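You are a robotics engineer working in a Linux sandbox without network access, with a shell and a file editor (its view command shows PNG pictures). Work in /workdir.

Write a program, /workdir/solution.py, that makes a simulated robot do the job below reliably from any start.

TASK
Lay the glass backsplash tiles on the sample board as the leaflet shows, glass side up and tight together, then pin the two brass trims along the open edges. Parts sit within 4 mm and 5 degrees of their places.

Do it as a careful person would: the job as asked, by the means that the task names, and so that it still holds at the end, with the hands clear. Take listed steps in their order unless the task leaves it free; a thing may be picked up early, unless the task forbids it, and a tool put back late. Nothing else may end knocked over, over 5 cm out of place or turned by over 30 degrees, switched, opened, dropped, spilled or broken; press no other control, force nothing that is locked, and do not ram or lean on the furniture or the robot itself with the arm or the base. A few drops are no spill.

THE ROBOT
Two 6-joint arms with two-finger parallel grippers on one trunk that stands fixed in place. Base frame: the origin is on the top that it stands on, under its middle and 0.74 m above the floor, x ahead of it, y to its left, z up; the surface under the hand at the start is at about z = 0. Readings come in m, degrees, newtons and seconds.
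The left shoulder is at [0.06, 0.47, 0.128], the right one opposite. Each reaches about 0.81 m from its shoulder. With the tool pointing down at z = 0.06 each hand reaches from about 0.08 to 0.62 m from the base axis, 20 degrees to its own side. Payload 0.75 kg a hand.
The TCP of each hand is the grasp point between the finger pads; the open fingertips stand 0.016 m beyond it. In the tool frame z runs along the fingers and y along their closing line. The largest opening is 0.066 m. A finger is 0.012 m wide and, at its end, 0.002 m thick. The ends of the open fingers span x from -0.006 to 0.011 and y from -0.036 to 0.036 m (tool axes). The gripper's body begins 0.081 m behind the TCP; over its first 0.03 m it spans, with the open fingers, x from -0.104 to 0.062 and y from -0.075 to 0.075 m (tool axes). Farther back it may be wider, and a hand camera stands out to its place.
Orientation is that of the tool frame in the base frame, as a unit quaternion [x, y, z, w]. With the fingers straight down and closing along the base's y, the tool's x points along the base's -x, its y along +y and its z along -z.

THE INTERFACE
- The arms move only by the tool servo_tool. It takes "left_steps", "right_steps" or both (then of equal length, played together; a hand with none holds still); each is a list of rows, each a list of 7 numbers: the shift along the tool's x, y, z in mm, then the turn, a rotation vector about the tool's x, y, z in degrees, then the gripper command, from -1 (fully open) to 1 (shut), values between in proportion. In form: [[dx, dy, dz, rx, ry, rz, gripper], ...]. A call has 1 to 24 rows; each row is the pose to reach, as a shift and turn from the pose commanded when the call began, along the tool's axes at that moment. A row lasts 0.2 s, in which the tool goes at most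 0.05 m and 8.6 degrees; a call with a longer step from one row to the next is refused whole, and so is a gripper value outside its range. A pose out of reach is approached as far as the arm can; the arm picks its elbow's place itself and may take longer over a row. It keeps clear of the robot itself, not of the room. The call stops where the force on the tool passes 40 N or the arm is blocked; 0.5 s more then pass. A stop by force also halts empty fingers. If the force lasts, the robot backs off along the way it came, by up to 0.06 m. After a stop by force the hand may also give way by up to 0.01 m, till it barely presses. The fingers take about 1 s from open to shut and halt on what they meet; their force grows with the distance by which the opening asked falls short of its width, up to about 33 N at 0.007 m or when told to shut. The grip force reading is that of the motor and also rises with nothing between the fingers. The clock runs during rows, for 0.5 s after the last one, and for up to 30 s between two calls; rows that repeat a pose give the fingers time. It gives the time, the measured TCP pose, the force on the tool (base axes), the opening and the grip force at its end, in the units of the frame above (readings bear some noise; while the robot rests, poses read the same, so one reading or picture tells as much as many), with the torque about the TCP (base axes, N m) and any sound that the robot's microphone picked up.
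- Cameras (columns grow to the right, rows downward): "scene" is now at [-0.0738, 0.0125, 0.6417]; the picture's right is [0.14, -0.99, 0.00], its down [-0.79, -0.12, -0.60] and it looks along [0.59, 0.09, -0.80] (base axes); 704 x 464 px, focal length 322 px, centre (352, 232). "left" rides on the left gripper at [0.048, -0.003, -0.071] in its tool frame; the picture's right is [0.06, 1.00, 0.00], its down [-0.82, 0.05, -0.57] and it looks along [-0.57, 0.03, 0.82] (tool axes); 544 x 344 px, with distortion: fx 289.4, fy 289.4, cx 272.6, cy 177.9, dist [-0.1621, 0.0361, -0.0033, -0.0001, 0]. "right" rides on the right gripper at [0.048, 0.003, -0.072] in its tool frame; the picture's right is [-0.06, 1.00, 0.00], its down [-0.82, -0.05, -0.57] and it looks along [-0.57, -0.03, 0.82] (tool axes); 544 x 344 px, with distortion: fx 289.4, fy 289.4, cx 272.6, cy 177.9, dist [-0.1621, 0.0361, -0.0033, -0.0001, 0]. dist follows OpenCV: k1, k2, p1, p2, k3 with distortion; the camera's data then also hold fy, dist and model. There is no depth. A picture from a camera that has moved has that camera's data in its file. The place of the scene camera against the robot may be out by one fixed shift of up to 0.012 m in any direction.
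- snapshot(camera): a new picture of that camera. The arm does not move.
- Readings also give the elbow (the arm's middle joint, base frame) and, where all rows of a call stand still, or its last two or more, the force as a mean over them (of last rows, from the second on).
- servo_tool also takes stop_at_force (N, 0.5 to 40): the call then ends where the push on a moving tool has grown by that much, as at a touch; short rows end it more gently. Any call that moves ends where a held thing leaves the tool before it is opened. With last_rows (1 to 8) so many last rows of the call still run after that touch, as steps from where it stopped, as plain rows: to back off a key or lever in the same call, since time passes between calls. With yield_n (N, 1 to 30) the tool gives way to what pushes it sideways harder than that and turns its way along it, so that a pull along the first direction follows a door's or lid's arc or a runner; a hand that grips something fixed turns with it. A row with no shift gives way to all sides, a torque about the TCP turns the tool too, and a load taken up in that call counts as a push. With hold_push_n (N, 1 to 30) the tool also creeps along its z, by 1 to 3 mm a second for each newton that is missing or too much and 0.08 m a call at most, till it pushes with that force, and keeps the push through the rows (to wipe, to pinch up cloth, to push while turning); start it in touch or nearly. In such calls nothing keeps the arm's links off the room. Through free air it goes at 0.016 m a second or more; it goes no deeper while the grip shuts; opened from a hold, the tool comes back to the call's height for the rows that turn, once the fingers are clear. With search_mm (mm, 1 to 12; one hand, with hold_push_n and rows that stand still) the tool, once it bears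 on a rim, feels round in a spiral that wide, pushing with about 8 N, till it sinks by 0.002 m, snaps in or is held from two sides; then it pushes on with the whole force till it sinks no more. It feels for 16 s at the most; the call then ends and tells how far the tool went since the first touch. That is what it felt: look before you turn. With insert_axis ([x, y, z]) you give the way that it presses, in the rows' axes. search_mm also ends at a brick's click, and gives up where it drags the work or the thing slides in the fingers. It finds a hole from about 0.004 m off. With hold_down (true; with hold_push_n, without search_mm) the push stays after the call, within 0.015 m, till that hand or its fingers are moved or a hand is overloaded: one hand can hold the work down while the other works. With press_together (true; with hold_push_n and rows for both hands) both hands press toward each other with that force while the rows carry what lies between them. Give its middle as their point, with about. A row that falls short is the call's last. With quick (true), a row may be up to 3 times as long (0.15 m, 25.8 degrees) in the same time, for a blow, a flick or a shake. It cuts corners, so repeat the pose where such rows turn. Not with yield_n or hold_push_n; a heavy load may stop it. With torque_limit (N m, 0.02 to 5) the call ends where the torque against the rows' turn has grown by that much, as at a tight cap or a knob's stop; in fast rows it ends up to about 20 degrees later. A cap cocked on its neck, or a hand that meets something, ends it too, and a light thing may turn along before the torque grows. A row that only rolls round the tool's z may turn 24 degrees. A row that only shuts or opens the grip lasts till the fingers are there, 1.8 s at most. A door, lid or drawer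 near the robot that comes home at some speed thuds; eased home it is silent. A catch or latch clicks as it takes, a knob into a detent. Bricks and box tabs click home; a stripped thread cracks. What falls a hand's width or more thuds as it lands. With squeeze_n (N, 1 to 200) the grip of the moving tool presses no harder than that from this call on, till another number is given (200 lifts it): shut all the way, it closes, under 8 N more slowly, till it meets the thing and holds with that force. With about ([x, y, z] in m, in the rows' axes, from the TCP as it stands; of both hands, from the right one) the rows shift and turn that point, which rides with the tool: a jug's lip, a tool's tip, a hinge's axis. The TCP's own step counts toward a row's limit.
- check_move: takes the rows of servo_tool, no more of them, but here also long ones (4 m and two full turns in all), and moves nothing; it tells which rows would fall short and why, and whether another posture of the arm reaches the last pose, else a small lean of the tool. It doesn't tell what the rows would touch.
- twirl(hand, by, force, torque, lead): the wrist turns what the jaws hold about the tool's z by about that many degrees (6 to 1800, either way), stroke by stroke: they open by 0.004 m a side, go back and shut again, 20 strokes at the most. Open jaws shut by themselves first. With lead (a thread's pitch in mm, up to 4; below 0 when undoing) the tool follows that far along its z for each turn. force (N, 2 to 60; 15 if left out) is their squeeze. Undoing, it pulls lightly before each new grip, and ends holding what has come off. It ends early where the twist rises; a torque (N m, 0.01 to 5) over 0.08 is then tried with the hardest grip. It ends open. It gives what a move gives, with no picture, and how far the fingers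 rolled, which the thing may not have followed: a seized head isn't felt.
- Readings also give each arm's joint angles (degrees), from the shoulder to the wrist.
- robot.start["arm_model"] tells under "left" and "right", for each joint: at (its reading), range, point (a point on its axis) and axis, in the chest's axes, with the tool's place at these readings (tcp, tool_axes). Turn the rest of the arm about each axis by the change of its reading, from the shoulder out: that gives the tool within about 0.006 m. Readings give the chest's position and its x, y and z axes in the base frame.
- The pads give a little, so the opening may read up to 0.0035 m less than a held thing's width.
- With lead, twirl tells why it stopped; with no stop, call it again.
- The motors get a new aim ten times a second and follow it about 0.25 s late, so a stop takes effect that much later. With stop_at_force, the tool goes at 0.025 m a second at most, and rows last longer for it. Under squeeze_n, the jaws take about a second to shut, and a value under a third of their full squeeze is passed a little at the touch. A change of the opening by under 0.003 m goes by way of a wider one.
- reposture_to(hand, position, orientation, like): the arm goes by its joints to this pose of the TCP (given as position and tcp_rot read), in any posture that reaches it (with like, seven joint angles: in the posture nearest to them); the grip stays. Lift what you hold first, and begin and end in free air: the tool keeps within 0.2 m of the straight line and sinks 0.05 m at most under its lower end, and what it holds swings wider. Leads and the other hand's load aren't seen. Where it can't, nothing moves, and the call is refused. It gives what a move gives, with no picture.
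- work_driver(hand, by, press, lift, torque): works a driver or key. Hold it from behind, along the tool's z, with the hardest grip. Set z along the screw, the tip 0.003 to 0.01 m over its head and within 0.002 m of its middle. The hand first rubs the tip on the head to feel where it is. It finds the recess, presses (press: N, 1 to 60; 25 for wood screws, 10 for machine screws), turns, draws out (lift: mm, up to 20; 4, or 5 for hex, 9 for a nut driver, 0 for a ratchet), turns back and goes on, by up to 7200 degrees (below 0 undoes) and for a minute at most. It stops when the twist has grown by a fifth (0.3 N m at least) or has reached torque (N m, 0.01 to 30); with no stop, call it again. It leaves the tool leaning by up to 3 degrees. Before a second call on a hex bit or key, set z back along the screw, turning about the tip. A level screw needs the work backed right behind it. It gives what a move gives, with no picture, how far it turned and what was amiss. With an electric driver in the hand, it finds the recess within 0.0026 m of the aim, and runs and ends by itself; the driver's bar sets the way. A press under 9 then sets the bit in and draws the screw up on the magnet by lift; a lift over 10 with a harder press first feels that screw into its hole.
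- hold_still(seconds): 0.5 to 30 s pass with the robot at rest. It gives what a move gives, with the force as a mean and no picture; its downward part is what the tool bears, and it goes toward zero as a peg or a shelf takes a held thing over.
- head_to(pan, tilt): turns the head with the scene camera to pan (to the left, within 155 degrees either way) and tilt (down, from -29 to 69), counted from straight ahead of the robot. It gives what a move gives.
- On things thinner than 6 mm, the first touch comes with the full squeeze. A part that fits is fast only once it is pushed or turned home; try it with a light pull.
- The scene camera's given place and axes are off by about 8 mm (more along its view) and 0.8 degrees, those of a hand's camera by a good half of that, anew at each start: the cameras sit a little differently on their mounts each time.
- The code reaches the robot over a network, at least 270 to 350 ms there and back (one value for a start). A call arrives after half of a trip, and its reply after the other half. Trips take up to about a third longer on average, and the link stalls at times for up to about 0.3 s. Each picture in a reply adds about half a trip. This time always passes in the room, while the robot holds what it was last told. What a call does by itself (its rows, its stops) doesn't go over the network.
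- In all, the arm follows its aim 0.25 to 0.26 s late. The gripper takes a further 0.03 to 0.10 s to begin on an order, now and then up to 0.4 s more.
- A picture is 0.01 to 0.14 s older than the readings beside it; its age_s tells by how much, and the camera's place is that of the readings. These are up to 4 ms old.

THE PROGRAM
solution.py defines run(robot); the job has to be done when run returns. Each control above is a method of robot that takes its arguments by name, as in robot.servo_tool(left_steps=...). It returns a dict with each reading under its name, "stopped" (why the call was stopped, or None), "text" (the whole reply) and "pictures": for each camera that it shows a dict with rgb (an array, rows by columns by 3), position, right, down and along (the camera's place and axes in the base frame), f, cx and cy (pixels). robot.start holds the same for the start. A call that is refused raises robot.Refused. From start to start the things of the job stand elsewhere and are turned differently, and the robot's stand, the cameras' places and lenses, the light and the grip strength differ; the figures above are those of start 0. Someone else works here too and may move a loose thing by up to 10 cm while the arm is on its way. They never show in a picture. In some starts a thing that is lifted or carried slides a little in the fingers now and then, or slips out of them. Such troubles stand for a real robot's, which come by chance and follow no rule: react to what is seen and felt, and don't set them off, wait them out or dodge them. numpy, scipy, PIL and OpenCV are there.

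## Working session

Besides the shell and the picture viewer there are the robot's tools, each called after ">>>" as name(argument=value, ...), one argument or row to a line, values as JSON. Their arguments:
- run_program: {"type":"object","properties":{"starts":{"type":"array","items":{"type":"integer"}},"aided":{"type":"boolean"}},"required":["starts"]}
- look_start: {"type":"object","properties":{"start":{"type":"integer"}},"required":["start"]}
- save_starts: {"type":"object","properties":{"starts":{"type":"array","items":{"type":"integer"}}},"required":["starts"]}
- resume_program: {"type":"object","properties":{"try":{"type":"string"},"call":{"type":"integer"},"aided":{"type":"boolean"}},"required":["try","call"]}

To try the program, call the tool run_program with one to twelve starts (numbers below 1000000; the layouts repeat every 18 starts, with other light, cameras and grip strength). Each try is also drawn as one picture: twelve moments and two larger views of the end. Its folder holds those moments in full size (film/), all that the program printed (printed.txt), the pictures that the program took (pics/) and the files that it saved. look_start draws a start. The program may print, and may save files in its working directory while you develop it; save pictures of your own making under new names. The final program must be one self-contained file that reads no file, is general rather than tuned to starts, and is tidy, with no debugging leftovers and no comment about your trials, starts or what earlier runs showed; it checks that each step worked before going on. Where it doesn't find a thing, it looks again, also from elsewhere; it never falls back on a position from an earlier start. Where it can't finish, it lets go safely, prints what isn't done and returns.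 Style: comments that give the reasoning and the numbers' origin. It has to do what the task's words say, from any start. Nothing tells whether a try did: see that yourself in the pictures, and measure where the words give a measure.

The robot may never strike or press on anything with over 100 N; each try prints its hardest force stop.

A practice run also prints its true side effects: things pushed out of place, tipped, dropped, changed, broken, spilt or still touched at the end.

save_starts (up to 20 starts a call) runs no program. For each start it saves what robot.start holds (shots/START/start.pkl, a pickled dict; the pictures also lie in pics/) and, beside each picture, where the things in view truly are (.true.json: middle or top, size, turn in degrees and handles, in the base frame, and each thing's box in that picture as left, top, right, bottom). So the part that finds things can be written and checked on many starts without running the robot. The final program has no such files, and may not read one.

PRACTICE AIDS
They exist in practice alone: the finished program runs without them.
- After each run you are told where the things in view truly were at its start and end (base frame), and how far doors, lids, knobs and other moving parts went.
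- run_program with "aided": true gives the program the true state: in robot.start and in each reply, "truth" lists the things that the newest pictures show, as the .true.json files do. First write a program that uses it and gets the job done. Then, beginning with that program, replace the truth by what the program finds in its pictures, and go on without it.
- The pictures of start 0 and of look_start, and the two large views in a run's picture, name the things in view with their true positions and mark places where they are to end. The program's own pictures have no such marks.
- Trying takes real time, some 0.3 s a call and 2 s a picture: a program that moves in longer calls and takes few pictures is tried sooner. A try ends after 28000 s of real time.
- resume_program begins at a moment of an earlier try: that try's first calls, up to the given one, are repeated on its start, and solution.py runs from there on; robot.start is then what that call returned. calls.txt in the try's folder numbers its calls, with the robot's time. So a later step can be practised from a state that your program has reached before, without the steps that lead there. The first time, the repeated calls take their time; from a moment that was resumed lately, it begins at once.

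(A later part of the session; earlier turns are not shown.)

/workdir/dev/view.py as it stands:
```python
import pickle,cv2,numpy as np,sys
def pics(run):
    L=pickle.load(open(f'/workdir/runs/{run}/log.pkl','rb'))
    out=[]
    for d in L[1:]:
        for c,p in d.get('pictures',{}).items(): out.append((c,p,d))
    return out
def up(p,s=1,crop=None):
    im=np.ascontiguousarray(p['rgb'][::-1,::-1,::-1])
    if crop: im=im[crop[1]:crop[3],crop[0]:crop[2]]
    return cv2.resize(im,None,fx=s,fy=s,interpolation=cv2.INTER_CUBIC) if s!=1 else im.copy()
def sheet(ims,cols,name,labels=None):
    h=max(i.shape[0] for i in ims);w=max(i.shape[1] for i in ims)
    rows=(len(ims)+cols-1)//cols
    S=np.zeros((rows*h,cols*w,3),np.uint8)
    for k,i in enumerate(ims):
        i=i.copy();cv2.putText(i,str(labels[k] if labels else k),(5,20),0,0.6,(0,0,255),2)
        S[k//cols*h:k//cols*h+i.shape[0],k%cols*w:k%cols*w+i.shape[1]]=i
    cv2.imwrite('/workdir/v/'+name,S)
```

```bash
cd /workdir && cat src/p3_arm.py src/p4_bench.py src/debug.py
```

```text
# ---------------------------------------------------------------------------
# Moving an arm
# ---------------------------------------------------------------------------

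# Friction stops each joint this far short of its command, whichever way it
# goes (measured from commands and readings). At the shoulder it grows with reach.
JOINT_LAG = np.array([0.13, 0.5, 0.33, 0.12, 0.15, 0.2]) * DEG
JOINT_LAG_PER_METRE = np.array([0, 1.25, 0, 0, 0, 0]) * DEG
ROW_SHIFT, ROW_TURN, CALL_ROWS = 49 * MM, 8.4 * DEG, 24  # the limits of servo_tool
TRAVEL_STEP, CAREFUL_STEP = 30 * MM, 8 * MM  # per row of 0.2 s
SAFE_LEEWAY = 8 * DEG  # what JOINT_LOW and JOINT_HIGH leave to the real limits


class Trouble(Exception):
    """A step didn't work out."""


class Arm:
    """One arm. Poses are true ones: its calibration is added to what it reads."""

    def __init__(self, robot, side):
        self.robot, self.side = robot, side
        self.offsets = np.zeros(6)
        self.mount = given_mount(side)
        self.read(robot.start)
        self.opening = self.gap
        self.command, self.command_known = self.reading, False

    def read(self, reply):
        self.reading = shift(*reply[self.side + "_position"])
        self.reading[:3, :3] = Rotation.from_quat(reply[self.side + "_tcp_rot"]).as_matrix()
        self.gap = reply[self.side + "_finger_gap"]
        self.force = np.array(reply[self.side + "_contact_force"])

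    @property
    def joints(self):
        return backward(self.side, self.reading @ TCP_TO_HAND) + self.offsets

    @property
    def hand(self):
        return forward(self.side, self.joints)

    def solve(self, hand, leeway=0.0):
        """The true joints for a pose, or None if they aren't within their ranges."""
        joints = backward(self.side, hand)
        if joints is None:
            return None
        read = joints - self.offsets
        return joints if np.all((read > JOINT_LOW - leeway) & (read < JOINT_HIGH + leeway)) else None

    def picture(self):
        data = self.robot.snapshot(camera=self.side)["pictures"][self.side]
        # The arm settles a little after a call, so the picture's own pose is the fresher reading.
        camera = frame(np.array([data["right"], data["down"], data["along"]]).T, data["position"])
        self.reading = camera @ inverse(TCP_TO_HAND @ given_mount(self.side))
        return Picture(data, self.mount, self.hand, self.gap)

    def line(self, start, goal, step):
        """Joints along a straight line of the hand, turning as the joints would by themselves."""
        end = self.solve(goal, SAFE_LEEWAY / 2)
        if end is None:
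            raise Trouble(f"the {self.side} arm can't reach {np.round(goal[:3, 3], 3)}")
        begin = forward(self.side, start)
        count = math.ceil(max(distance(begin, goal) / step, np.abs(end - start).max() / (6 * DEG), 1))
        swung, straight = np.linspace(start, end, count + 1)[1:], []
        for joints, place in zip(swung, np.linspace(begin[:3, 3], goal[:3, 3], count + 1)[1:]):
            pose = forward(self.side, joints)
            pose[:3, 3] = place
            straight.append(self.solve(pose, SAFE_LEEWAY))
        return list(swung) if any(joints is None for joints in straight) else straight

    def move(self, *legs, step=TRAVEL_STEP, pressing=False, **options):
        """Plays legs in order, each a pose to go to, a (pose, step) pair or a new opening.

        Returns why the robot stopped short, or None.
        """
        joints, rows = self.joints, []
        for leg in legs:
            if isinstance(leg, float):
                self.opening = leg
                rows.append((rows[-1][0] if rows else self.command, leg))
                continue
            goal, pace = leg if isinstance(leg, tuple) else (leg, step)
            lag = JOINT_LAG + JOINT_LAG_PER_METRE * np.linalg.norm(goal[:3, 3] - shoulder(self.side))
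            for ahead in self.line(joints, goal, pace):
                lead = lag * np.clip((ahead - joints) / (0.04 * DEG), -1, 1)
                rows.append((self._tool(ahead + lead), self.opening))
                joints = ahead
            # The joints need 0.4 s to catch up. Then the command falls back
            # to where they are, or they would slowly creep on toward it.
            rows += [rows[-1]] * 2 + [(self._tool(joints), self.opening)]
        stopped = self.play(rows, **options)
        if not (stopped or pressing):
            # The robot doesn't tell its command, but in free air the reading now shows it.
            drift = to_step(inverse(self.command) @ self.reading)
            self.command = self.command @ to_pose(drift * (0.6 if self.command_known else 1))
            self.command_known = True
        return stopped

    def reach(self, goal, within=0.8 * MM):
        """Corrects what a move has left of its error."""
        for _ in range(4):
            error = to_step(inverse(self.hand) @ goal)
            if np.linalg.norm(error * np.repeat([1, 0.1], 3)) < within or self.move(goal):
                return

    def _tool(self, joints):
        return forward(self.side, joints - self.offsets) @ inverse(TCP_TO_HAND)

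    def play(self, rows, **options):
        """Sends (tool pose, opening) rows, split as the robot's limits ask."""
        fine, last = [], self.command
        for pose, opening in rows:
            step = to_step(inverse(last) @ pose)
            count = math.ceil(max(np.linalg.norm(step[:3]) / ROW_SHIFT, np.linalg.norm(step[3:]) / ROW_TURN, 1))
            fine += [(last @ to_pose(step * (k + 1) / count), opening) for k in range(count)]
            last = pose
        for first in range(0, len(fine), CALL_ROWS):
            chunk = fine[first:first + CALL_ROWS]
            steps = [(to_step(inverse(self.command) @ pose) / np.repeat([MM, DEG], 3)).round(3).tolist()
                     + [float(np.clip(1 - 2 * opening / FULL_GAP, -1, 1))] for pose, opening in chunk]
            reply = self.robot.servo_tool(**{self.side + "_steps": steps}, **options)
            self.read(reply)
            self.command, self.opening = chunk[-1]
            if reply["stopped"]:
                self.command, self.command_known = self.reading, False
                return reply["stopped"]
        return None


# ---------------------------------------------------------------------------
# What is known of the bench
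# ---------------------------------------------------------------------------

# The joints read off by constant angles, drawn anew at each start. With those
# known, the hand's pose is still out by about this much, changing with posture.
OFFSET_SIGMA = np.array([1.5, 1.5, 1.5, 3, 3, 3]) * DEG
LEFT_OVER = spread(1.8, 0.45)
GOOD_SUPPORT = 0.72


class Calibration:
    """A Kalman filter over both arms' joint offsets and the board's place and heading."""

    def __init__(self):
        self.state = np.zeros(15)
        self.covariance = np.diag(np.r_[OFFSET_SIGMA, OFFSET_SIGMA, 1, 1, 10] ** 2)

    def board(self, state=None):
        x, y, angle = (self.state if state is None else state)[12:]
        return shift(x, y, BOARD_TOP) @ turn(2, angle)

    def learn(self, arm, fit):
        """Takes in a fit of the board, made where the arm now stands. False if it makes no sense."""
        own = slice(0, 6) if arm.side == "left" else slice(6, 12)
        read, seen = arm.joints - arm.offsets, inverse(arm.hand) @ fit.pose

        def miss(state):
            return to_step(inverse(forward(arm.side, read + state[own]) @ seen) @ self.board(state))

        # Second try: the board is loose, and may have been moved since the last view.
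        for moved in (self.covariance[12, 12] == 1, True):
            prior, covariance = self.state.copy(), self.covariance.copy()
            if moved:
                prior[12:] = *fit.pose[:2, 3], heading(fit.pose)
                covariance[12:, 12:] += np.diag([0.1, 0.1, 0.5]) ** 2
            state = prior
            for _ in range(3):
                slopes = np.array([miss(state + 1e-6 * step) - miss(state) for step in np.eye(15)]).T / 1e-6
                surprise = slopes @ (state - prior) - miss(state)
                weights = np.linalg.inv(slopes @ covariance @ slopes.T + fit.covariance + LEFT_OVER)
                gain = covariance @ slopes.T @ weights
                state = prior + gain @ surprise
            if surprise @ weights @ surprise < 30:  # chi-square, 6 degrees of freedom
                self.state, self.covariance = state, covariance - gain @ slopes @ covariance
                return True
        return False


class Thing:
    """The board or a part, followed from picture to picture."""

    def __init__(self, kind, pose, covariance=LEFT_OVER):
        self.kind, self.pose, self.covariance = kind, pose, covariance
        self.seen_from = None

    def prior(self, picture):
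        """The pose's covariance as this picture sees it: it grows with the hand's way since the last one."""
        share = 1.0
        if self.seen_from is not None:
            way = to_step(inverse(self.seen_from) @ picture.hand)
            share = min(1.0, np.linalg.norm(way[:3]) / 0.1 + np.linalg.norm(way[3:]) / 0.5)
        return self.covariance + share * LEFT_OVER + spread(0.3, 0.1)

    def follow(self, picture, shape, covers=(), slack=spread(8, 8, 4, 1.5, 1.5, 5)):
        """Fits the thing where it should be, and also with the slack that a nudge would need."""
        prior = self.prior(picture)
        near, far = (fit_shape(picture, shape, self.pose, prior + more, covers) for more in (0, slack))
        fit = far if far.support > near.support + 0.04 else near
        if fit.support < GOOD_SUPPORT or fit.seen < 60:
            return False
        self.pose, self.covariance, self.seen_from = fit.pose, fit.covariance, picture.hand
        return True


def find_mount(arm):
    """Finds where the camera truly sits, from the open fingers in its picture."""
    picture = arm.picture()
    picture.camera, picture.free[4:-4, 4:-4] = arm.mount, 1
    # The task gives about 4 mm and 0.4 degrees for this error.
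    turned = adjoint(arm.mount)
    fit = fit_shape(picture, finger_shape(arm.gap), np.eye(4), turned @ spread(4, 4, 5.5, 0.3, 0.3, 0.3) @ turned.T)
    if fit.support > 0.85:
        arm.mount = inverse(fit.pose) @ arm.mount
    return fit.support > 0.85


def find_board(picture, shape, covers=(), near=None):
    """The best fit of the board anywhere in a picture, or None."""
    wide = spread(12, 12, 12, 4, 4, 5)
    fits = [] if near is None else [fit_shape(picture, shape, near, wide, covers)]
    if not fits or fits[0].support < 0.85:
        fits += [fit_shape(picture, shape, guess, wide, covers) for guess in board_guesses(picture)]
    fits = [fit for fit in fits if fit.support > GOOD_SUPPORT and fit.seen > 500 and fit.covariance[:2, :2].trace() < (3 * MM) ** 2]
    return max(fits, key=lambda fit: fit.support, default=None)


def hand_pose(x, y, z, facing, lean=0.0):
    """A hand whose camera faces this way; the fingers lean that way too by lean."""
    return shift(x, y, z) @ turn(2, facing) @ turn(1, -lean) @ POINTING_DOWN


def vantage(target, height, facing, lean):
    """The hand at a height, with a point just under the fingertips in its picture."""
    hand = hand_pose(0, 0, height, facing, lean)
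    eye, ray = apply(hand, (0.044, 0, -0.087)), hand[:3, :3] @ (-0.35, 0, 1)
    return shift(*(target - eye - ray * (target[2] - eye[2]) / ray[2])) @ hand




# ---- development hooks (not in the final program) ----
import pickle as _pk, time as _tm, traceback as _tb
LOG = dict(pics=[], fits=[], calls=[], notes=[])
_U = np.array([1e3] * 3 + [1 / DEG] * 3)
np.set_printoptions(precision=1, suppress=True, linewidth=200)
_T = dict(t=0.0, n=0)
def _where():
    return '>'.join(f.name for f in _tb.extract_stack()[:-2] if f.name not in ('run', '_run', '<module>', '<lambda>', '<genexpr>', '<listcomp>', 'wrapped') and 'solution' in f.filename)
class _Spy:
    def __init__(s, r): s._r = r; s.start = r.start; s.Refused = r.Refused
    def __getattr__(s, name):
        f = getattr(s._r, name)
        def call(**k):
            r = f(**k); _T['n'] += 1
            _T['t'] = r.get('time_s', _T['t'])
            if r.get('truth'): _T['truth'] = r['truth']
            LOG['calls'].append(dict(n=_T['n'], name=name, args=k, where=_where(), reply={a: b for a, b in r.items() if a != 'pictures'}))
            if r.get('stopped'): print('  [call %d t=%.0f stopped: %s]' % (_T['n'], _T['t'], r['stopped']))
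            return r
        return call
_pic0 = Arm.picture
def _pic(self):
    p = _pic0(self); p.index = len(LOG['pics'])
    d = dict(p.data); d['rgb'] = cv2.imencode('.png', d['rgb'])[1]
    LOG['pics'].append(dict(data=d, mount=self.mount, hand=p.hand, gap=p.gap, side=self.side, n=_T['n'], t=_T['t'], where=_where(), offsets=self.offsets.copy(), truth=_T.get('truth')))
    return p
Arm.picture = _pic
_fit0 = fit_shape
def fit_shape(picture, shape, guess, covariance, covers=()):
    f = _fit0(picture, shape, guess, covariance, covers)
    try: px = Outline(picture, shape, f.pose, covers).pixels.astype(np.float16)
    except Exception: px = np.zeros((0, 2))
    LOG['fits'].append(dict(pic=getattr(picture, 'index', -1), where=_where(), guess=guess, prior=covariance, fit=tuple(f), px=px, camera=picture.camera,
        boxes=[tuple(b) for b in shape.boxes], plain=[tuple(b) for b in shape.plain], covers=[(tuple(b), p) for b, p in covers]))
    return f
def note(*a):
    s = '%d t=%.0f p%d ' % (_T['n'], _T['t'], len(LOG['pics']) - 1) + ' '.join(str(x) for x in a); LOG['notes'].append(s); print(s)
_run = run
def run(robot):
    try: _run(_Spy(robot))
    except Exception: print(_tb.format_exc()[-1500:])
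    finally:
        print('calls', _T['n'], 'pics', len(LOG['pics']), 'sim s', _T['t'], 'cpu', round(_tm.process_time()))
        _pk.dump(LOG, open('log.pkl', 'wb'))
```

```bash
cd /workdir && cat dev/ehead.py dev/e4.py dev/e6.py dev/e7.py dev/t.py dev/show.py dev/lay.py dev/feas.py dev/tp1.py
```

```text
def run(robot):
    arms={s:Arm(robot,s) for s in SIDES}
    def park(a): a.move(hand_pose(0.27,-0.48*SIDES[a.side],0.2,0),FULL_GAP)
    for a in arms.values():
        park(a); note('mount',find_mount(a))
    cal=Calibration();board=None
    for a in arms.values():
        s=SIDES[a.side]
        if board is None:
            a.move(hand_pose(0.22,-0.14*s,0.19,s*35*DEG,0))
            fit=find_board(a.picture(),board_shape());cal.learn(a,fit);board=cal.board()
        for face,lean,z in((0,-15,.2),(60,0,.14),(110,-15,.13),(0,25,.1),(-50,0,.14),(-90,-15,.15)):
            to=board[:3,3]-shoulder(a.side);to[2]=0;d=to/np.linalg.norm(to)
            for back in np.arange(0,0.2,0.01):
                H=vantage(board[:3,3]-back*d,z,math.atan2(to[1],to[0])-s*face*DEG,lean*DEG)
                if a.solve(H) is not None:break
            else: continue
            a.move(H);err=to_step(inverse(a.hand)@H)*_U
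            fit=find_board(a.picture(),board_shape(),near=board)
            ok=fit is not None and cal.learn(a,fit)
            note(a.side,'err',err,'back',back,ok,fit and (round(fit.support,2),to_step(inverse(board)@fit.pose)*_U))
            arms['left'].offsets,arms['right'].offsets=cal.state[:6].copy(),cal.state[6:12].copy();board=cal.board()
        park(a)
    note(cal.state[:12]/DEG,to_step(board)*_U,np.sqrt(np.diag(cal.covariance))[:12]/DEG)
def run(robot):
    arms={s:Arm(robot,s) for s in SIDES}
    def park(a): a.move(hand_pose(0.27,-0.48*SIDES[a.side],0.2,0),FULL_GAP)
    for a in arms.values():
        park(a); note('mount',find_mount(a))
    cal=Calibration();board=None
    for a in arms.values():
        s=SIDES[a.side]
        if board is None:
            a.move(hand_pose(0.22,-0.14*s,0.19,s*35*DEG,0))
            fit=find_board(a.picture(),board_shape());cal.learn(a,fit);board=cal.board()
        for face,lean,z in((0,-15,.2),(60,0,.14),(110,-15,.13),(0,25,.1),(-50,0,.14),(-90,-15,.15)):
            to=board[:3,3]-shoulder(a.side);to[2]=0;d=to/np.linalg.norm(to)
            for back in np.arange(0,0.2,0.01):
                H=vantage(board[:3,3]-back*d,z,math.atan2(to[1],to[0])-s*face*DEG,lean*DEG)
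                if a.solve(H) is not None:break
            else: continue
            a.move(H);err=to_step(inverse(a.hand)@H)*_U
            fit=find_board(a.picture(),board_shape(),near=board)
            ok=fit is not None and cal.learn(a,fit)
            note(a.side,'err',err,'back',back,ok,fit and (round(fit.support,2),to_step(inverse(board)@fit.pose)*_U))
            arms['left'].offsets,arms['right'].offsets=cal.state[:6].copy(),cal.state[6:12].copy();board=cal.board()
        park(a)
    note(cal.state[:12]/DEG,to_step(board)*_U,np.sqrt(np.diag(cal.covariance))[:12]/DEG)
    B=Thing(None,board);a=arms['left'];laid=[]
    tiles=[t for t in robot.start['truth'] if t['centre'][1]>0.25]
    y=CORNER[1]
    x=CORNER[0]
    for kind in (GREEN,GREEN,GREEN_HALF):
        t=[t for t in tiles if t['name']==kind.name][0];tiles.remove(t)
        T=Thing(kind,shift(*t['centre'])@turn(2,t['yaw']*DEG),spread(8,8,4,1,1,3));sh=Shape([part_box(kind)])
        P=shift(x+kind.size[0]/2,y-kind.size[1]/2,0.004);x+=kind.size[0]
        def okp(H): return a.solve(H) is not None and a.solve(shift(z=.05)@H) is not None
        plan=None
        for lean in sorted(range(-25,36,5),key=abs):
            G=shift(z=-0.0025+TIP_HALF_WIDTH*abs(math.sin(lean*DEG)))@turn(1,-lean*DEG)@POINTING_DOWN
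            for u in same_looks(kind):
                for v in (np.eye(4),turn(2,math.pi)):
                    if plan is None and okp(T.pose@u@G) and okp(B.pose@P@v@G): plan=G,u,v
        G,u,v=plan;T.pose=T.pose@u;P=P@v
        a.move(shift(z=.04)@T.pose@G,FULL_GAP);old=T.pose
        note('tile',T.follow(a.picture(),sh),to_step(inverse(old)@T.pose)*_U,np.sqrt(np.diag(T.covariance))*_U)
        a.move(shift(z=.04)@T.pose@G,(T.pose@G,CAREFUL_STEP));note('err',to_step(inverse(a.hand)@T.pose@G)*_U);old=T.pose
        note('tile',T.follow(a.picture(),sh),to_step(inverse(old)@T.pose)*_U,np.sqrt(np.diag(T.covariance))*_U)
        a.reach(T.pose@G);note('err',to_step(inverse(a.hand)@T.pose@G)*_U)
        a.move(0.0,pressing=True);note('gap',a.gap);hold=inverse(a.hand)@T.pose
        a.move((shift(z=.04)@a.hand,CAREFUL_STEP));pic=a.picture()
        f=fit_shape(pic,sh,pic.hand@hold,spread(2,2,2,2,2,2));note('inhand',round(f.support,2),to_step(inverse(hold)@inverse(pic.hand)@f.pose)*_U,a.gap);hold=inverse(pic.hand)@f.pose
        spot=shift(.004,-.012,0)@P
        a.move(shift(z=.04)@B.pose@spot@inverse(hold));pic=a.picture();old=B.pose
        f=fit_shape(pic,sh,pic.hand@hold,spread(2,2,2,2,2,2));note('inhand',round(f.support,2),to_step(inverse(hold)@inverse(pic.hand)@f.pose)*_U,a.gap);hold=inverse(pic.hand)@f.pose
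        note('board',B.follow(pic,board_shape(loose=laid),[(part_box(kind),f.pose)]),to_step(inverse(old)@B.pose)*_U,np.sqrt(np.diag(B.covariance))*_U)
        H=B.pose@shift(z=.001)@spot@inverse(hold)
        a.move(shift(z=.03)@H,(H,CAREFUL_STEP));note('err',to_step(inverse(a.hand)@H)*_U,a.force);pic=a.picture();old=B.pose
        note('board',B.follow(pic,board_shape(loose=laid),[(part_box(kind),pic.hand@hold)]),to_step(inverse(old)@B.pose)*_U,np.sqrt(np.diag(B.covariance))*_U)
        H=B.pose@shift(-.002,-.012,0.0005)@P@inverse(hold)
        a.move((H,0.003),pressing=True);note('slide',to_step(inverse(B.pose)@a.hand@hold@inverse(P))*_U,a.force);a.picture()
        a.move(kind.size[1]+0.006,(shift(z=.025)@H,CAREFUL_STEP));a.picture()
        touch=kind.size[1]/2+0.0018+0.44*0.006
        def at(dy,z): return B.pose@shift(0,-touch-dy,z+0.0005)@P@G
        a.move(0.0,at(.02,.02),(at(.02,0),CAREFUL_STEP));note('err',to_step(inverse(a.hand)@at(.02,0))*_U,a.force);a.picture()
        a.move((at(-.002,0),.004),pressing=True);note('pushed',to_step(inverse(at(0,0))@a.hand)*_U,a.force);a.picture()
        a.move((at(.005,0),.004),at(.005,.05),FULL_GAP);pic=a.picture();old=B.pose
        c=P[:3,3];h=np.array(kind.size)/2;laid.append(Box(c-h,c+h,kind.colour))
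        note('board',B.follow(pic,board_shape(loose=laid)),to_step(inverse(old)@B.pose)*_U)
        note('truth',[(t['name'][:11],t['centre'],t['yaw']) for t in _T['truth'] if t['name']=='sample board' or (t['centre'][1]<0.3 and t['centre'][1]>-0.08 and 'tile' in t['name'])])
    a.move(vantage(B.pose[:3,3],0.1,-60*DEG,0));a.picture()
    park(a)
def run(robot):
    arms={s:Arm(robot,s) for s in SIDES}
    def park(a): a.move(hand_pose(0.27,-0.48*SIDES[a.side],0.2,0),FULL_GAP)
    for a in arms.values():
        park(a); note('mount',find_mount(a))
    cal=Calibration();board=None
    for a in arms.values():
        s=SIDES[a.side]
        if board is None:
            a.move(hand_pose(0.22,-0.14*s,0.19,s*35*DEG,0))
            fit=find_board(a.picture(),board_shape());cal.learn(a,fit);board=cal.board()
        for face,lean,z in((0,-15,.2),(60,0,.14),(110,-15,.13),(0,25,.1),(-50,0,.14),(-90,-15,.15)):
            to=board[:3,3]-shoulder(a.side);to[2]=0;d=to/np.linalg.norm(to)
            for back in np.arange(0,0.2,0.01):
                H=vantage(board[:3,3]-back*d,z,math.atan2(to[1],to[0])-s*face*DEG,lean*DEG)
                if a.solve(H) is not None:break
            else: continue
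            a.move(H);err=to_step(inverse(a.hand)@H)*_U
            fit=find_board(a.picture(),board_shape(),near=board)
            ok=fit is not None and cal.learn(a,fit)
            note(a.side,'err',err,'back',back,ok,fit and (round(fit.support,2),to_step(inverse(board)@fit.pose)*_U))
            arms['left'].offsets,arms['right'].offsets=cal.state[:6].copy(),cal.state[6:12].copy();board=cal.board()
        park(a)
    note(cal.state[:12]/DEG,to_step(board)*_U,np.sqrt(np.diag(cal.covariance))[:12]/DEG)
    B=Thing(None,board);a=arms['right'];o=arms['left']
    def okp(H): return a.solve(H) is not None and a.solve(shift(z=.05)@H) is not None
    for kind,holes in TRIMS:
        t=[t for t in robot.start['truth'] if t['name']==kind.name][0]
        T=Thing(kind,shift(*t['centre'][:2],t['foot_top_z'][1]-.007)@turn(2,t['yaw']*DEG),spread(8,8,4,1,1,3));sh=part_shape(kind)
        c=T.pose[:3,3]
        for face,lean,z in ((90,15,.07),(-90,15,.07),(90,0,.16),(0,0,.16)):
            H=vantage(c,z,face*DEG,lean*DEG)
            if a.solve(H) is None: continue
            a.move(shift(z=.03)@H,H,FULL_GAP);old=T.pose;note('trim',T.follow(a.picture(),sh),to_step(inverse(old)@T.pose)*_U,np.sqrt(np.diag(T.covariance))*_U)
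        d=holes[1]-holes[0];P=shift(*holes.mean(0),.007)@turn(2,math.atan2(d[1],d[0]))
        plan=None
        for lean in sorted(range(-25,36,5),key=abs):
            G=shift(z=-0.003+TIP_HALF_WIDTH*abs(math.sin(lean*DEG)))@turn(1,-lean*DEG)@POINTING_DOWN
            for u in same_looks(kind):
                for v in (np.eye(4),turn(2,math.pi)):
                    if plan is None and okp(T.pose@u@G) and okp(B.pose@P@v@G): plan=G,u,v
        G,u,v=plan;T.pose=T.pose@u;P=P@v
        a.move(shift(z=.04)@T.pose@G,0.04);old=T.pose
        note('trim',T.follow(a.picture(),sh),to_step(inverse(old)@T.pose)*_U,np.sqrt(np.diag(T.covariance))*_U)
        a.move(shift(z=.04)@T.pose@G,(T.pose@G,CAREFUL_STEP));note('err',to_step(inverse(a.hand)@T.pose@G)*_U);old=T.pose
        note('trim',T.follow(a.picture(),sh),to_step(inverse(old)@T.pose)*_U,np.sqrt(np.diag(T.covariance))*_U)
        a.reach(T.pose@G);note('err',to_step(inverse(a.hand)@T.pose@G)*_U)
        a.move(0.0,pressing=True);note('gap',a.gap);hold=inverse(a.hand)@T.pose
        a.move((shift(z=.04)@a.hand,CAREFUL_STEP));pic=a.picture()
        f=fit_shape(pic,sh,pic.hand@hold,spread(2,2,2,2,2,2));note('inhand',round(f.support,2),to_step(inverse(hold)@inverse(pic.hand)@f.pose)*_U,np.sqrt(np.diag(f.covariance))*_U,a.gap);hold=inverse(pic.hand)@f.pose
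        for z in (.045,.014):
            H=B.pose@shift(z=z)@P@inverse(hold);a.move(H);a.reach(H);pic=a.picture();old=B.pose
            f=fit_shape(pic,sh,pic.hand@hold,spread(1,1,1,1,1,1));note('inhand',round(f.support,2),to_step(inverse(hold)@inverse(pic.hand)@f.pose)*_U,a.gap);hold=inverse(pic.hand)@f.pose
            note('board',B.follow(pic,board_shape(),[(part_box(kind),f.pose)]),to_step(inverse(old)@B.pose)*_U,np.sqrt(np.diag(B.covariance))*_U)
        H=B.pose@shift(z=.012)@P@inverse(hold);a.reach(H);note('over',to_step(inverse(B.pose@P)@a.hand@hold)*_U)
        V=vantage((B.pose@P)[:3,3],.09,-120*DEG if kind is LONG_TRIM else -90*DEG,25*DEG);V=shift(0,.06,0)@V
        if o.solve(V) is not None:
            o.move(shift(0,.05,.03)@V,V);o.picture()
        note('truth',[(t['name'][:11],t['centre'],t['yaw'],t['tilt']) for t in _T['truth'] if 'brass' in t['name'] or 'sample' in t['name']])
        a.move((B.pose@shift(z=.006)@P@inverse(hold),.002),pressing=True);note('down',to_step(inverse(B.pose@P)@a.hand@hold)*_U,a.force);o.picture()
        r=robot.servo_tool(right_steps=[[0,0,0,0,0,0,1]]*2,hold_push_n=6,search_mm=4);a.read(r);a.command,a.command_known=a.reading,False
        note('search',to_step(inverse(B.pose@P)@a.hand@hold)*_U,a.force,r['text'][:300].split('time_s')[0]);o.picture();a.picture()
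        LOG['text']=r['text']
        a.move(0.03,pressing=True);a.move(shift(z=.05)@a.hand);o.picture();a.picture();park(o)
        note('truth',[(t['name'][:11],t['centre'],t['yaw'],t['tilt']) for t in _T['truth'] if 'brass' in t['name'] or 'sample' in t['name']])
    park(a)
def run(robot):
    L=_pk.load(open('/workdir/runs/010_start4/log.pkl','rb'));p=L['pics'][23];F=[f for f in L['fits'] if f['pic']==23]
    a=Arm(robot,'right');a.offsets,a.mount=p['offsets'],p['mount'];a.opening=0.0
    hold=inverse(p['hand'])@F[0]['fit'][0];B=F[1]['fit'][0]
    P=shift(-.016,-.079,.007)
    if abs(wrap(heading(B)-heading(a.hand@hold)))>1: P=P@turn(2,math.pi)
    S=B@P;now=a.hand@hold
    S=shift(0.226-0.228,0.0878-0.097,0)@shift(*(now[:2,3]-S[:2,3]),0)@S
    def rel(): return to_step(inverse(S)@a.hand@hold)*_U
    def truth():
        a.picture();return [(t['centre'],t['yaw'],t['tilt']) for t in _T['truth'] if 'long' in t['name'] or 'sample' in t['name']]
    for dx,dy,da in ((0,0,0),(2,0,0),(0,2,0),(-2.5,-1.5,0),(1,1,0.7),(0,0,-1.2)):
        def at(z): return S@shift(dx*MM,dy*MM,z*MM)@turn(2,da*DEG)@inverse(hold)
        a.move((shift(z=.014-rel()[2]*MM)@a.hand,.004));a.move(at(13));a.reach(at(12));note('--- over',rel())
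        a.move((at(7),.002),pressing=True);note('down',rel(),a.force)
        r=robot.servo_tool(right_steps=[[0,0,0,0,0,0,1]]*2,hold_push_n=8,search_mm=4);a.read(r);a.command,a.command_known=a.reading,False
        note('search',rel(),a.force,a.gap,[l for l in r['text'].split('\n') if not l.startswith(('left','right_','chest','time','right j'))],truth())
# common test imports: the real sources + loaders
import glob,pickle,json,time,sys,os
for f in sorted(glob.glob('/workdir/src/p?_*.py')): exec(compile(open(f).read(),f,'exec'))
sys.path.insert(0,'/workdir/dev')
from view import sheet
np.set_printoptions(precision=2,suppress=True,linewidth=200)
U=np.array([1e3]*3+[1/DEG]*3)
def old(run):
    L=pickle.load(open(f'/workdir/runs/{run}/log.pkl','rb'));out=[];last=L[0];th={};hist=[]
    for d in L:
        if 'left_position' in d: last=d;hist.append(d)
        for t in d.get('truth',[]) or []:
            key=t['name']
            if key.endswith('tile') or 'strip' in key: key=key+str(t['centre'])
            th[key]=t
        for c,p in d.get('pictures',{}).items():
            if c!='scene': out.append(dict(h=c,p=p,r=last,th=dict(th),tag=d['tag'],hist=list(hist[-6:])))
    return out
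def readhand(h,p): return frame(np.array([p['right'],p['down'],p['along']]).T,p['position'])@inverse(given_mount(h))
def upim(pic,s=1):
    im=np.ascontiguousarray(pic.data['rgb'][::-1,::-1,::-1]);return cv2.resize(im,None,fx=s,fy=s,interpolation=cv2.INTER_CUBIC) if s!=1 else im
def dots(im,pic,shape,pose,col=(0,0,255),s=1,covers=()):
    o=Outline(pic,shape,pose,covers)
    for u in o.pixels: cv2.circle(im,tuple(np.round(((pic.size-1-u+.5)*s-.5)*16).astype(int)),12 if s==1 else 20,col,-1,cv2.LINE_AA,4)
    return im
def classim(pic):
    cols=dict(grey=(128,128,128),wood=(40,80,130),tray=(110,70,30),green=(0,255,0),teal=(200,200,0),blue=(255,0,0),white=(255,255,255),yellow=(0,230,255))
    im=sum(pic.colours[k][...,None]*np.array(c) for k,c in cols.items())*pic.free[...,None]
    return np.ascontiguousarray(np.clip(im,0,255).astype(np.uint8)[::-1,::-1])
def truepose(t,z=None): return shift(*t['centre'][:2],t['centre'][2] if z is None else z)@turn(2,t['yaw']*DEG)
def findmount(h,p,gap):
    mount=given_mount(h);pic=Picture(p,mount,np.eye(4),gap);pic.free[4:-4,4:-4]=1
    cov=adjoint(mount)@spread(4,4,5.5,.3,.3,.3)@adjoint(mount).T
    f=fit_shape(pic,finger_shape(gap),np.eye(4),cov);return inverse(f.pose)@mount,f
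def newlog(run): return pickle.load(open(sorted(glob.glob('/workdir/runs/*'+run))[-1]+'/log.pkl','rb'))
def getpic(L,i):
    p=L['pics'][i];d=dict(p['data']);d['rgb']=cv2.imdecode(d['rgb'],1);pic=Picture(d,p['mount'],p['hand'],p['gap']);pic.index=i;return pic
def bundle(items,build,p0,names,iters=4,prior=3.0):
    "items: [pic,pose,covers]; build(params mm)->Shape with a fixed edge layout"
    p=np.array(p0,float)
    for it in range(iters):
        A=np.eye(len(p))/prior**2;b=-(p-p0)/prior**2;rs=[]
        for item in items:
            pic,pose,covers=item;sh=build(p);f=fit_shape(pic,sh,pose,spread(2,1),covers);item[1]=f.pose
            if f.support<.7: continue
            o=Outline(pic,sh,f.pose,covers);st,off=o.strengths(4);best=(st*np.exp(-.5*(off/1.5)**2)).argmax(1);i=np.arange(len(best));st,miss=st[i,best],off[i,best]
            w=st/(1+(miss/.7)**2)**2/.35**2*np.minimum(1,4/np.bincount(o.which)[o.which]);J=[]
            for k in range(len(p)):
                q=p.copy();q[k]+=.002;o2=Outline(pic,build(q),f.pose,covers)
                J.append(np.sum((o2.pixels-o.pixels)*o.outward,1)/.002 if len(o2.pixels)==len(o.pixels) else 0*miss)
            J=np.array(J).T;J[np.abs(J)>20]=0;J=np.c_[J,np.ones(len(J))][:,:len(p)];S=o.slopes;N=np.linalg.inv(S.T@(S*w[:,None])+np.linalg.inv(spread(5,2)));K=J.T@(S*w[:,None])
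            A+=J.T@(J*w[:,None])-K@N@K.T;b+=J.T@(w*miss)-K@N@(S.T@(w*miss));rs.append(f.support)
        p+=np.linalg.solve(A,b);print(it,len(rs),'support %.3f'%np.mean(rs))
    print(' '.join('%s=%.2f(%.2f)'%x for x in zip(names,p,np.sqrt(np.diag(np.linalg.inv(A))))));return p
# show.py RUN i,j,k|a:b [cols] [scale] [nodots]: pictures of a dev run with the last fits drawn
import sys,pickle,cv2,numpy as np,glob
sys.path.insert(0,'/workdir/dev')
from view import sheet
run=sorted(glob.glob('/workdir/runs/*'+sys.argv[1]))[-1];L=pickle.load(open(run+'/log.pkl','rb'))
idx=[]
for part in sys.argv[2].split(','):
    if ':' in part: a,b=part.split(':');idx+=range(int(a),min(int(b),len(L['pics'])))
    else: idx.append(int(part))
cols=int(sys.argv[3]) if len(sys.argv)>3 else 3;s=float(sys.argv[4]) if len(sys.argv)>4 else 1
ims=[];labs=[]
for i in idx:
    p=L['pics'][i];im=np.ascontiguousarray(cv2.imdecode(p['data']['rgb'],1)[::-1,::-1,::-1]);H,W=im.shape[:2]
    if s!=1: im=cv2.resize(im,None,fx=s,fy=s,interpolation=cv2.INTER_CUBIC if s>1 else cv2.INTER_AREA)
    F=[f for f in L['fits'] if f['pic']==i%len(L['pics'])]
    if len(sys.argv)<=5:
        for f in F:
            if f['fit'][2]<0.5 and len(F)>6: continue
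            for u in f['px'].astype(float): cv2.circle(im,tuple(np.round(((np.array([W,H])-1-u+.5)*s-.5)*16).astype(int)),int(10*max(s,1)**.5),(0,0,255) if f['fit'][2]>.72 else (255,0,255),-1,cv2.LINE_AA,4)
    ims.append(im);labs.append('%d %s %s'%(i,p['where'].split('>')[-1][:14],' '.join('%.2f'%f['fit'][2] for f in F[:5])))
sheet(ims,cols,'a.png',labs)
import json,glob
def things(s):
    out=[]
    for f in sorted(glob.glob(f'/workdir/shots/{s}/pics/*.true.json')):
        for t in json.load(open(f))['things']:
            if not any(o['name']==t['name'] and o['centre']==t['centre'] for o in out): out.append(t)
    return out
if __name__=='__main__':
    for s in range(18):
        th=things(s);L=[]
        for n,k in (('sample board','B'),('tile board','TL'),('trim board','TR'),('long brass trim','LT'),('short brass trim','ST')):
            for t in th:
                if t['name']==n: L.append(f"{k}({t['centre'][0]*1000:.0f},{t['centre'][1]*1000:.0f},{t['centre'][2]*1000:.0f};{t['yaw']:.0f}"+(f";t{t['tilt']}" if t['tilt'] else '')+")")
        print(s,len(th),' '.join(L))
exec(open('/workdir/dev/t.py').read())
from lay import things
def places():
    out=[];y=CORNER[1]
    for row in ROWS:
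        x=CORNER[0]
        for k in row:
            out.append((k,shift(x+k.size[0]/2,y-k.size[1]/2,0.004)));x+=k.size[0]
        y-=row[0].size[1]
    return out
def ok(side,H):
    for dz in (0,0.05):
        q=backward(side,shift(z=dz)@H)
        if q is None or np.any(q<JOINT_LOW) or np.any(q>JOINT_HIGH): return False
    return True
for s in range(18):
    th=things(s);b=[t for t in th if t['name']=='sample board'][0]
    B=shift(*b['centre'][:2],0.02)@turn(2,b['yaw']*DEG)
    line=[]
    for k,P in places():
        res=[]
        for t in th:
            if t['name']!=k.name: continue
            S=truepose(t);best=None
            for lean in sorted(range(-25,46,5),key=abs):
                G=turn(1,-lean*DEG)@POINTING_DOWN
                for side in SIDES:
                    if any(ok(side,S@a@G) for a in same_looks(k)) and any(ok(side,B@P@a@G) for a in same_looks(k)): best=side[0]+str(lean);break
                if best:break
            res.append(best or ('L' if t['centre'][1]>0 else 'R')+'--')
        line.append('/'.join(res))
    print(s,b['yaw'],' | '.join(line))
exec(open('/workdir/dev/t.py').read())
from lay import things
KINDS=[GREEN,GREEN_HALF,WHITE,WHITE_HALF,TEAL,TEAL_HALF,MOSAIC,LONG_TRIM,SHORT_TRIM]
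ims=[];labs=[]
for s in range(int(sys.argv[1]),int(sys.argv[2])):
    st=pickle.load(open(f'/workdir/shots/{s}/start.pkl','rb'));th=things(s)
    for h in SIDES:
        p=st['pictures'][h];gap=st[h+'_finger_gap'];m,_=findmount(h,p,gap)
        pic=Picture(p,m,readhand(h,p),gap);im=upim(pic);t0=time.process_time();out=[]
        for k in KINDS:
            for g in part_guesses(pic,k,0.026,3):
                sh=Shape([part_box(k)]);f=fit_shape(pic,sh,g,spread(8,8,12,4,4,5))
                d=min([np.linalg.norm(f.pose[:2,3]-t['centre'][:2]) for t in th if t['name']==k.name]+[9])
                out.append('%s %.2f/%d d%.0f'%(k.name[:11],f.support,f.seen,d*1e3))
                dots(im,pic,sh,f.pose,(0,0,255) if f.support>.6 else (255,0,255))
        print(s,h,'%.1fs'%(time.process_time()-t0),' | '.join(out));ims.append(im);labs.append(f'{s}{h[0]}')
sheet(ims,4,'a.png',labs)
```

```bash
cd /workdir && export OMP_NUM_THREADS=1 && python3 dev/lay.py | head -120; ls runs shots v | head -100; cat shots/3/pics/*right*.true.json | head -c 3000
```

```text
0 16 B(367,111,17;-79) TL(492,530,11;-88) TR(388,-207,15;-88) LT(345,-397,12;174) ST(339,-294,26;-23)
1 13 B(313,116,17;-94) TL(356,502,11;-77) TR(285,-192,15;-92) LT(226,-336,12;-179) ST(283,-242,28;-2)
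2 16 B(386,12,17;-91) TL(417,388,11;-79) TR(348,-311,15;-95) LT(339,-410,28;-5)
3 16 B(315,76,17;-166) TL(347,394,11;-93) TR(384,-258,15;-96) LT(333,-417,12;-2;t180) ST(271,-303,21;162;t4)
4 16 B(302,61,17;-98) TL(363,465,11;-81) TR(239,-251,15;-91) LT(237,-351,28;-1) ST(238,-435,12;-19)
5 16 B(350,96,17;-86) TL(386,497,11;-100) TR(315,-266,15;-95) LT(156,-139,12;76) ST(310,-316,28;-5)
6 16 B(379,70,17;-6) TL(379,440,11;-100) TR(346,-290,15;-89) LT(385,-459,19;145;t4) ST(347,-340,28;1)
7 16 B(305,76,17;9) TL(435,420,11;-93) TR(338,-240,15;-88) LT(280,-405,19;-29;t4) ST(352,-311,26;-178)
8 16 B(330,-65,17;-90) TL(319,320,11;-105) TR(338,-381,15;-92) LT(268,-514,19;25;t4) ST(336,-431,28;-2)
9 16 B(344,1,17;175) TL(328,304,11;-79) TR(309,-294,15;-89) LT(340,-448,12;6;t180) ST(310,-344,28;1)
10 14 B(409,51,17;-86) TL(425,444,11;-88) TR(370,-255,15;-90) LT(195,-130,12;74) ST(302,-393,12;-5)
11 16 B(322,55,17;-85) TL(368,432,11;-79) TR(372,-274,15;-92) LT(311,-433,19;-30;t4) ST(371,-324,28;-2)
12 15 B(302,107,17;-4) TL(353,400,11;-85) TR(335,-262,15;-93) LT(375,-435,19;-144;t4) ST(332,-312,28;-3)
13 15 B(288,45,17;88) TL(337,435,11;-96) TR(321,-281,15;-81) LT(336,-380,28;9) ST(342,-461,12;153)
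14 16 B(251,63,17;-166) TL(441,414,11;-92) TR(332,-262,15;-78) LT(353,-360,28;12) ST(343,-311,28;12)
15 16 B(371,106,17;90) TR(389,-242,15;-94) LT(408,-414,14;-160;t3) ST(386,-291,28;-4)
16 16 B(347,159,17;-86) TL(322,491,11;-99) LT(170,-29,12;-86) ST(242,-255,20;29;t6)
17 16 B(310,61,17;-16) TL(432,445,11;-95) TR(359,-288,15;-99) LT(384,-443,19;-154;t4) ST(351,-337,28;-9)
runs:
002_start1
003_start0
004_start13
004_start2
004_start3
005_start3
006_start4
007_start4
008_start29
008_start4
009_start4
010_start4
011_start4

shots:
0
1
10
11
12
13
14
15
16
17
2
3
4
5
6
7
8
9

v:
a.png
h0.png
h1.png
h2.png
sc0.png
sc1.png
sc2.png
{"time_s": 0.0, "things": [{"name": "sample board", "centre": [0.315, 0.076, 0.017], "size": [0.31, 0.245, 0.034], "yaw": -166.0, "tilt": 0, "foot_top_z": [0.0, 0.034], "box": [273, -20, 556, 180]}, {"name": "green tile", "centre": [0.459, 0.433, 0.026], "size": [0.1, 0.05, 0.008], "yaw": -93.0, "tilt": 0, "foot_top_z": [0.022, 0.03]}, {"name": "green tile", "centre": [0.379, 0.437, 0.026], "size": [0.1, 0.05, 0.008], "yaw": -93.0, "tilt": 0, "foot_top_z": [0.022, 0.03]}, {"name": "green half tile", "centre": [0.373, 0.318, 0.026], "size": [0.05, 0.05, 0.008], "yaw": -93.0, "tilt": 0, "foot_top_z": [0.022, 0.03]}, {"name": "blue mosaic strip", "centre": [0.37, -0.204, 0.026], "size": [0.125, 0.025, 0.008], "yaw": -96.0, "tilt": 0, "foot_top_z": [0.022, 0.03], "box": [62, 70, 191, 108]}, {"name": "blue mosaic strip", "centre": [0.424, -0.21, 0.026], "size": [0.125, 0.025, 0.008], "yaw": -96.0, "tilt": 0, "foot_top_z": [0.022, 0.03], "box": [79, 124, 196, 154]}, {"name": "white half tile", "centre": [0.293, 0.322, 0.026], "size": [0.05, 0.05, 0.008], "yaw": -93.0, "tilt": 0, "foot_top_z": [0.022, 0.03]}, {"name": "white tile", "centre": [0.489, -0.214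, 0.026], "size": [0.1, 0.05, 0.008], "yaw": -96.0, "tilt": 0, "foot_top_z": [0.022, 0.03], "box": [158, 170, 194, 207]}, {"name": "white tile", "centre": [0.299, 0.441, 0.026], "size": [0.1, 0.05, 0.008], "yaw": -93.0, "tilt": 0, "foot_top_z": [0.022, 0.03]}, {"name": "green tile", "centre": [0.305, -0.194, 0.026], "size": [0.1, 0.05, 0.008], "yaw": -96.0, "tilt": 0, "foot_top_z": [0.022, 0.03], "box": [49, -17, 179, 57]}, {"name": "teal tile", "centre": [0.219, 0.445, 0.026], "size": [0.1, 0.05, 0.008], "yaw": -93.0, "tilt": 0, "foot_top_z": [0.022, 0.03]}, {"name": "teal half tile", "centre": [0.453, 0.314, 0.026], "size": [0.05, 0.05, 0.008], "yaw": -93.0, "tilt": 0, "foot_top_z": [0.022, 0.03], "box": [546, 138, 557, 157]}, {"name": "short brass trim", "centre": [0.271, -0.303, 0.021], "size": [0.187, 0.012, 0.023], "yaw": 162.0, "tilt": 4, "foot_top_z": [0.002, 0.039], "box": [-11, -3, 26, 102]}, {"name": "long brass trim", "centre": [0.333, -0.417, 0.012], "size": [0.262, 0.012, 0.023], "yaw": -2.0, "tilt": 180, "foot_top_z": [0.0, 0.023], "box": [-12, 121, 16, 173]}, {"name": "trim board", "centre": [0.384, -0.258, 0.015], "size": [0.24, 0.32, 0.029], "yaw": -96.0, "tilt": 0, "foot_top_z": [0.0, 0.029], "box": [-11, -19, 214, 219]}, {"name": "tile board", "centre": [0.347, 0.394, 0.011], "size": [0.24, 0.32, 0.022], "yaw": -93.0, "tilt": 0, "foot_top_z": [0.0, 0.022], "box": [514, 86, 557, 167]}]}
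```

View /workdir/start0/pics/000_scene.png

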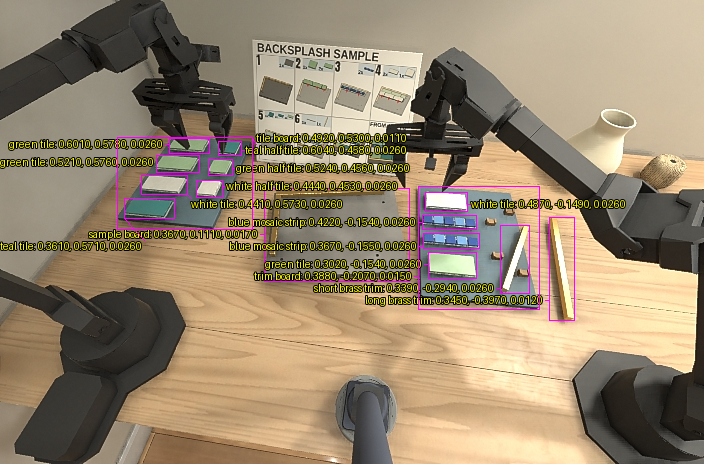

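```bash
cd /workdir && ls runs/010_start4 runs/010_start4/film; cat runs/010_start4/printed.txt; python3 dev/show.py 010_start4 15:39 4 0.8
```

```text
runs/010_start4:
calls.txt
film
film.png
log.pkl
pics
printed.txt
solution.py

runs/010_start4/film:
00_0s.png
01_25s.png
02_46s.png
03_66s.png
04_90s.png
05_107s.png
06_126s.png
07_153s.png
08_190s.png
09_227s.png
10_267s.png
11_312s.png
2 t=4 p0 mount True
4 t=8 p1 mount True
8 t=17 p3 left err [ 0.8 -2.4 -0.6  0.2 -0.5  0.2] back 0.01 True (0.76, array([22.4, -3.9, -3. ,  0.6, -2.1, -0.8]))
10 t=22 p4 left err [ 1.2  0.6 -2.4  0.4  0.   0.3] back 0.0 True (0.96, array([-0.1, -0.4, -0.3, -0.2,  0. ,  0.2]))
12 t=25 p5 left err [ 0.6  0.4 -1.9  0.1 -0.2  0.1] back 0.0 True (0.79, array([ 0.8,  0.5,  1. , -0.1, -0.3,  0.1]))
14 t=31 p6 left err [ 0.8  1.9  1.9  0.1  0.4 -0.1] back 0.0 True (0.94, array([-1.8,  2. , -0.1,  0.2,  0.2,  0.3]))
16 t=35 p7 left err [ 0.2 -0.4 -1.  -0.5 -0.2 -0.2] back 0.0 True (0.89, array([ 0.6,  0.8,  0. ,  0.2, -0.1, -0. ]))
18 t=39 p8 left err [ 0.7 -0.2 -1.6 -0.3 -0.3 -0.1] back 0.0 True (0.8, array([ 0.2,  0.7, -0.3,  0.3,  0. , -0. ]))
22 t=53 p9 right err [ 1.3  0.3 -4.8 -0.6 -1.  -0.2] back 0.13 True (0.87, array([ -1.9, -15.7,   4.5,  -3.7,   2.2,   1.1]))
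24 t=57 p10 right err [ 0.4  0.4 -9.6 -0.9 -0.2 -0.1] back 0.02 True (0.91, array([ 0. , -2. , -1.1, -0.4,  0.2, -0. ]))
26 t=60 p11 right err [ 2.3 -0.6 -5.3 -0.5  0.3 -0.1] back 0.01 True (0.9, array([ 0.5, -0.8, -0.6, -0. ,  0.3,  0.3]))
28 t=66 p12 right err [-0.8  0.   1.1  0.2  0.   0. ] back 0.0 True (0.77, array([-2.3,  0.4, -0.1, -0.1,  0. ,  0.1]))
30 t=71 p13 right err [ 0.3  0.4  4.2 -0.3 -0.  -0.2] back 0.02 True (0.78, array([ 0.9,  1.4, -0.2,  0.2,  0.4, -0. ]))
32 t=74 p14 right err [ 3.   0.8 -6.2  0.7 -0.   0.4] back 0.04 True (0.88, array([-0.8,  0.9,  0.5, -0. ,  0.3,  0.1]))
34 t=84 p14 [-0.7  0.3 -0.8  2.2  2.3  2.6  1.4  0.3  0.  -3.6  0.7  2. ] [295.1  60.2  20.   -0.   -0.  -97.8] [0.3 0.4 0.6 0.2 0.3 0.5 0.3 0.4 0.7 0.2 0.4 0.5]
36 t=89 p15 trim True [-4.1 -3.2 -0.5  0.   0.1  0.7] [1.9 0.7 1.  1.  0.6 0.4]
39 t=101 p16 trim True [ 0.6  2.5 -0.7  0.2  0.2  0.1] [1.  0.1 0.1 0.9 0.3 0.2]
42 t=111 p17 trim True [ 1.4 -2.7  0.3 -0.4  0.  -0. ] [0.6 0.1 0.2 0.8 0.5 0.2]
45 t=119 p18 trim True [-1.2  0.6 -0.3  0.   0.2 -0. ] [1.5 0.2 1.4 0.9 0.6 0.1]
47 t=122 p19 trim True [-1.3  0.8  1.1 -0.1  0.2  0.1] [2.2 0.1 1.2 1.  0.6 0.1]
48 t=126 p19 err [ 0.7  0.1  0.8 -0.   0.3 -0.2]
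49 t=126 p20 trim True [-6.8  0.4  0.2 -0.4 -1.  -0. ] [4.1 0.2 1.1 1.7 0.9 0.1]
52 t=132 p20 err [ 0.6  0.2  0.2  0.2 -0.   0.1]
53 t=133 p20 gap 0.0115
55 t=135 p21 inhand 0.97 [-0.4 -0.5  2.  -0.   0.5 -0.1] [1.9 0.2 0.7 1.9 0.4 0.1] 0.0115
61 t=147 p22 inhand 0.92 [-0.   0.  -0.3 -0.1 -0.1  0. ] 0.0115
61 t=147 p22 board False [0. 0. 0. 0. 0. 0.] [1.8 1.8 1.8 0.5 0.5 0.5]
67 t=156 p23 inhand 0.89 [-0.  -0.   0.6  0.  -0.2  0. ] 0.0115
67 t=156 p23 board True [-0.1  0.   0.4  0.1  0.1  0.1] [1.6 0.8 1.2 0.4 0.5 0.3]
71 t=163 p23 over [ 1.1  0.  13.2 -0.2 -0.3 -0. ]
74 t=170 p24 truth [('sample boar', [0.302, 0.061, 0.017], -98.0, 0), ('short brass', [0.238, -0.435, 0.012], -19.0, 0), ('long brass ', [0.228, 0.097, 0.032], 82.0, 0)]
75 t=172 p24 down [ 0.8  0.2 13.1 -0.1 -0.4 -0.1] [1.7 8.2 6.3]
77 t=190 p25 search [ 0.8  1.6 12.3 -0.5 -1.6 -0.1] [ -3.8 -16.9   4.3] 
84 t=201 p29 truth [('sample boar', [0.302, 0.061, 0.017], -98.0, 0), ('short brass', [0.238, -0.435, 0.012], -19.0, 0), ('long brass ', [0.227, 0.097, 0.032], 82.0, 0)]
87 t=208 p30 trim True [-1.9 -3.9 -1.7  0.2 -0.5  0.2] [0.7 0.3 0.5 0.9 0.7 0.4]
91 t=221 p31 trim True [0.4 2.4 0.8 0.  0.6 0.4] [0.6 0.7 1.  0.9 0.4 0.3]
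94 t=232 p32 trim True [ 0.4 -3.1 -1.  -0.1  0.  -0.1] [0.3 0.2 0.6 0.8 0.5 0.2]
97 t=239 p33 trim True [-0.7  0.3 -0.2 -0.5  0.1  0.1] [1.3 0.2 1.5 0.8 0.6 0.1]
99 t=243 p34 trim True [-0.6  1.   0.8  0.   0.   0.1] [1.7 0.1 1.3 0.9 0.7 0.1]
100 t=247 p34 err [ 0.5 -1.1 -0.2 -0.1 -0.3  0.1]
101 t=247 p35 trim True [-1.6  0.4  0.6 -0.4 -0.1  0.2] [3.3 0.2 1.  1.7 1.1 0.1]
104 t=252 p35 err [ 0.3 -0.3  0.5  0.2  0.2 -0.1]
105 t=254 p35 gap 0.0112
107 t=256 p36 inhand 0.61 [ 0.1 -0.1  2.   0.1 -2.  -1.5] [2.  0.2 1.3 2.  1.6 0.2] 0.0115
113 t=267 p37 inhand 0.55 [ 0.  -0.5  0.2  0.1 -0.3  2. ] 0.0109
113 t=267 p37 board True [ 0.8 -1.  -1.1 -0.1  0.3 -0.1] [0.4 1.5 1.3 0.5 0.5 0.2]
119 t=276 p38 inhand 0.89 [-0.1  0.5  0.2 -0.  -0.1 -0.6] 0.0109
119 t=276 p38 board True [-0.3  0.6  0.3 -0.1  0.2  0. ] [0.6 1.7 1.2 0.6 0.5 0.2]
123 t=283 p38 over [-2.   1.6 15.6  0.4  0.1  0.1]
125 t=288 p39 truth [('sample boar', [0.302, 0.061, 0.017], -98.0, 0), ('short brass', [0.293, -0.059, 0.033], -8.0, 2), ('long brass ', [0.227, 0.098, 0.032], 82.0, 0)]
126 t=291 p39 down [-2.2  1.4 14.6  0.5 -0.   0.3] [-8.9 -5.3 19.3]
  [call 128 t=297 stopped: stopped in row 2 (right hand): it sank and bears again, or is held from two sides; the commanded pose is now the measured one]
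128 t=297 p40 search [-3.3 -1.9  9.3 -0.2 -0.5 -1.2] [3.5 3.6 5.4] 
135 t=307 p44 truth [('sample boar', [0.302, 0.061, 0.017], -98.0, 0), ('short brass', [0.292, -0.062, 0.028], -10.0, 3), ('long brass ', [0.227, 0.098, 0.032], 82.0, 0)]
calls 136 pics 45 sim s 312.0 cpu 11
```

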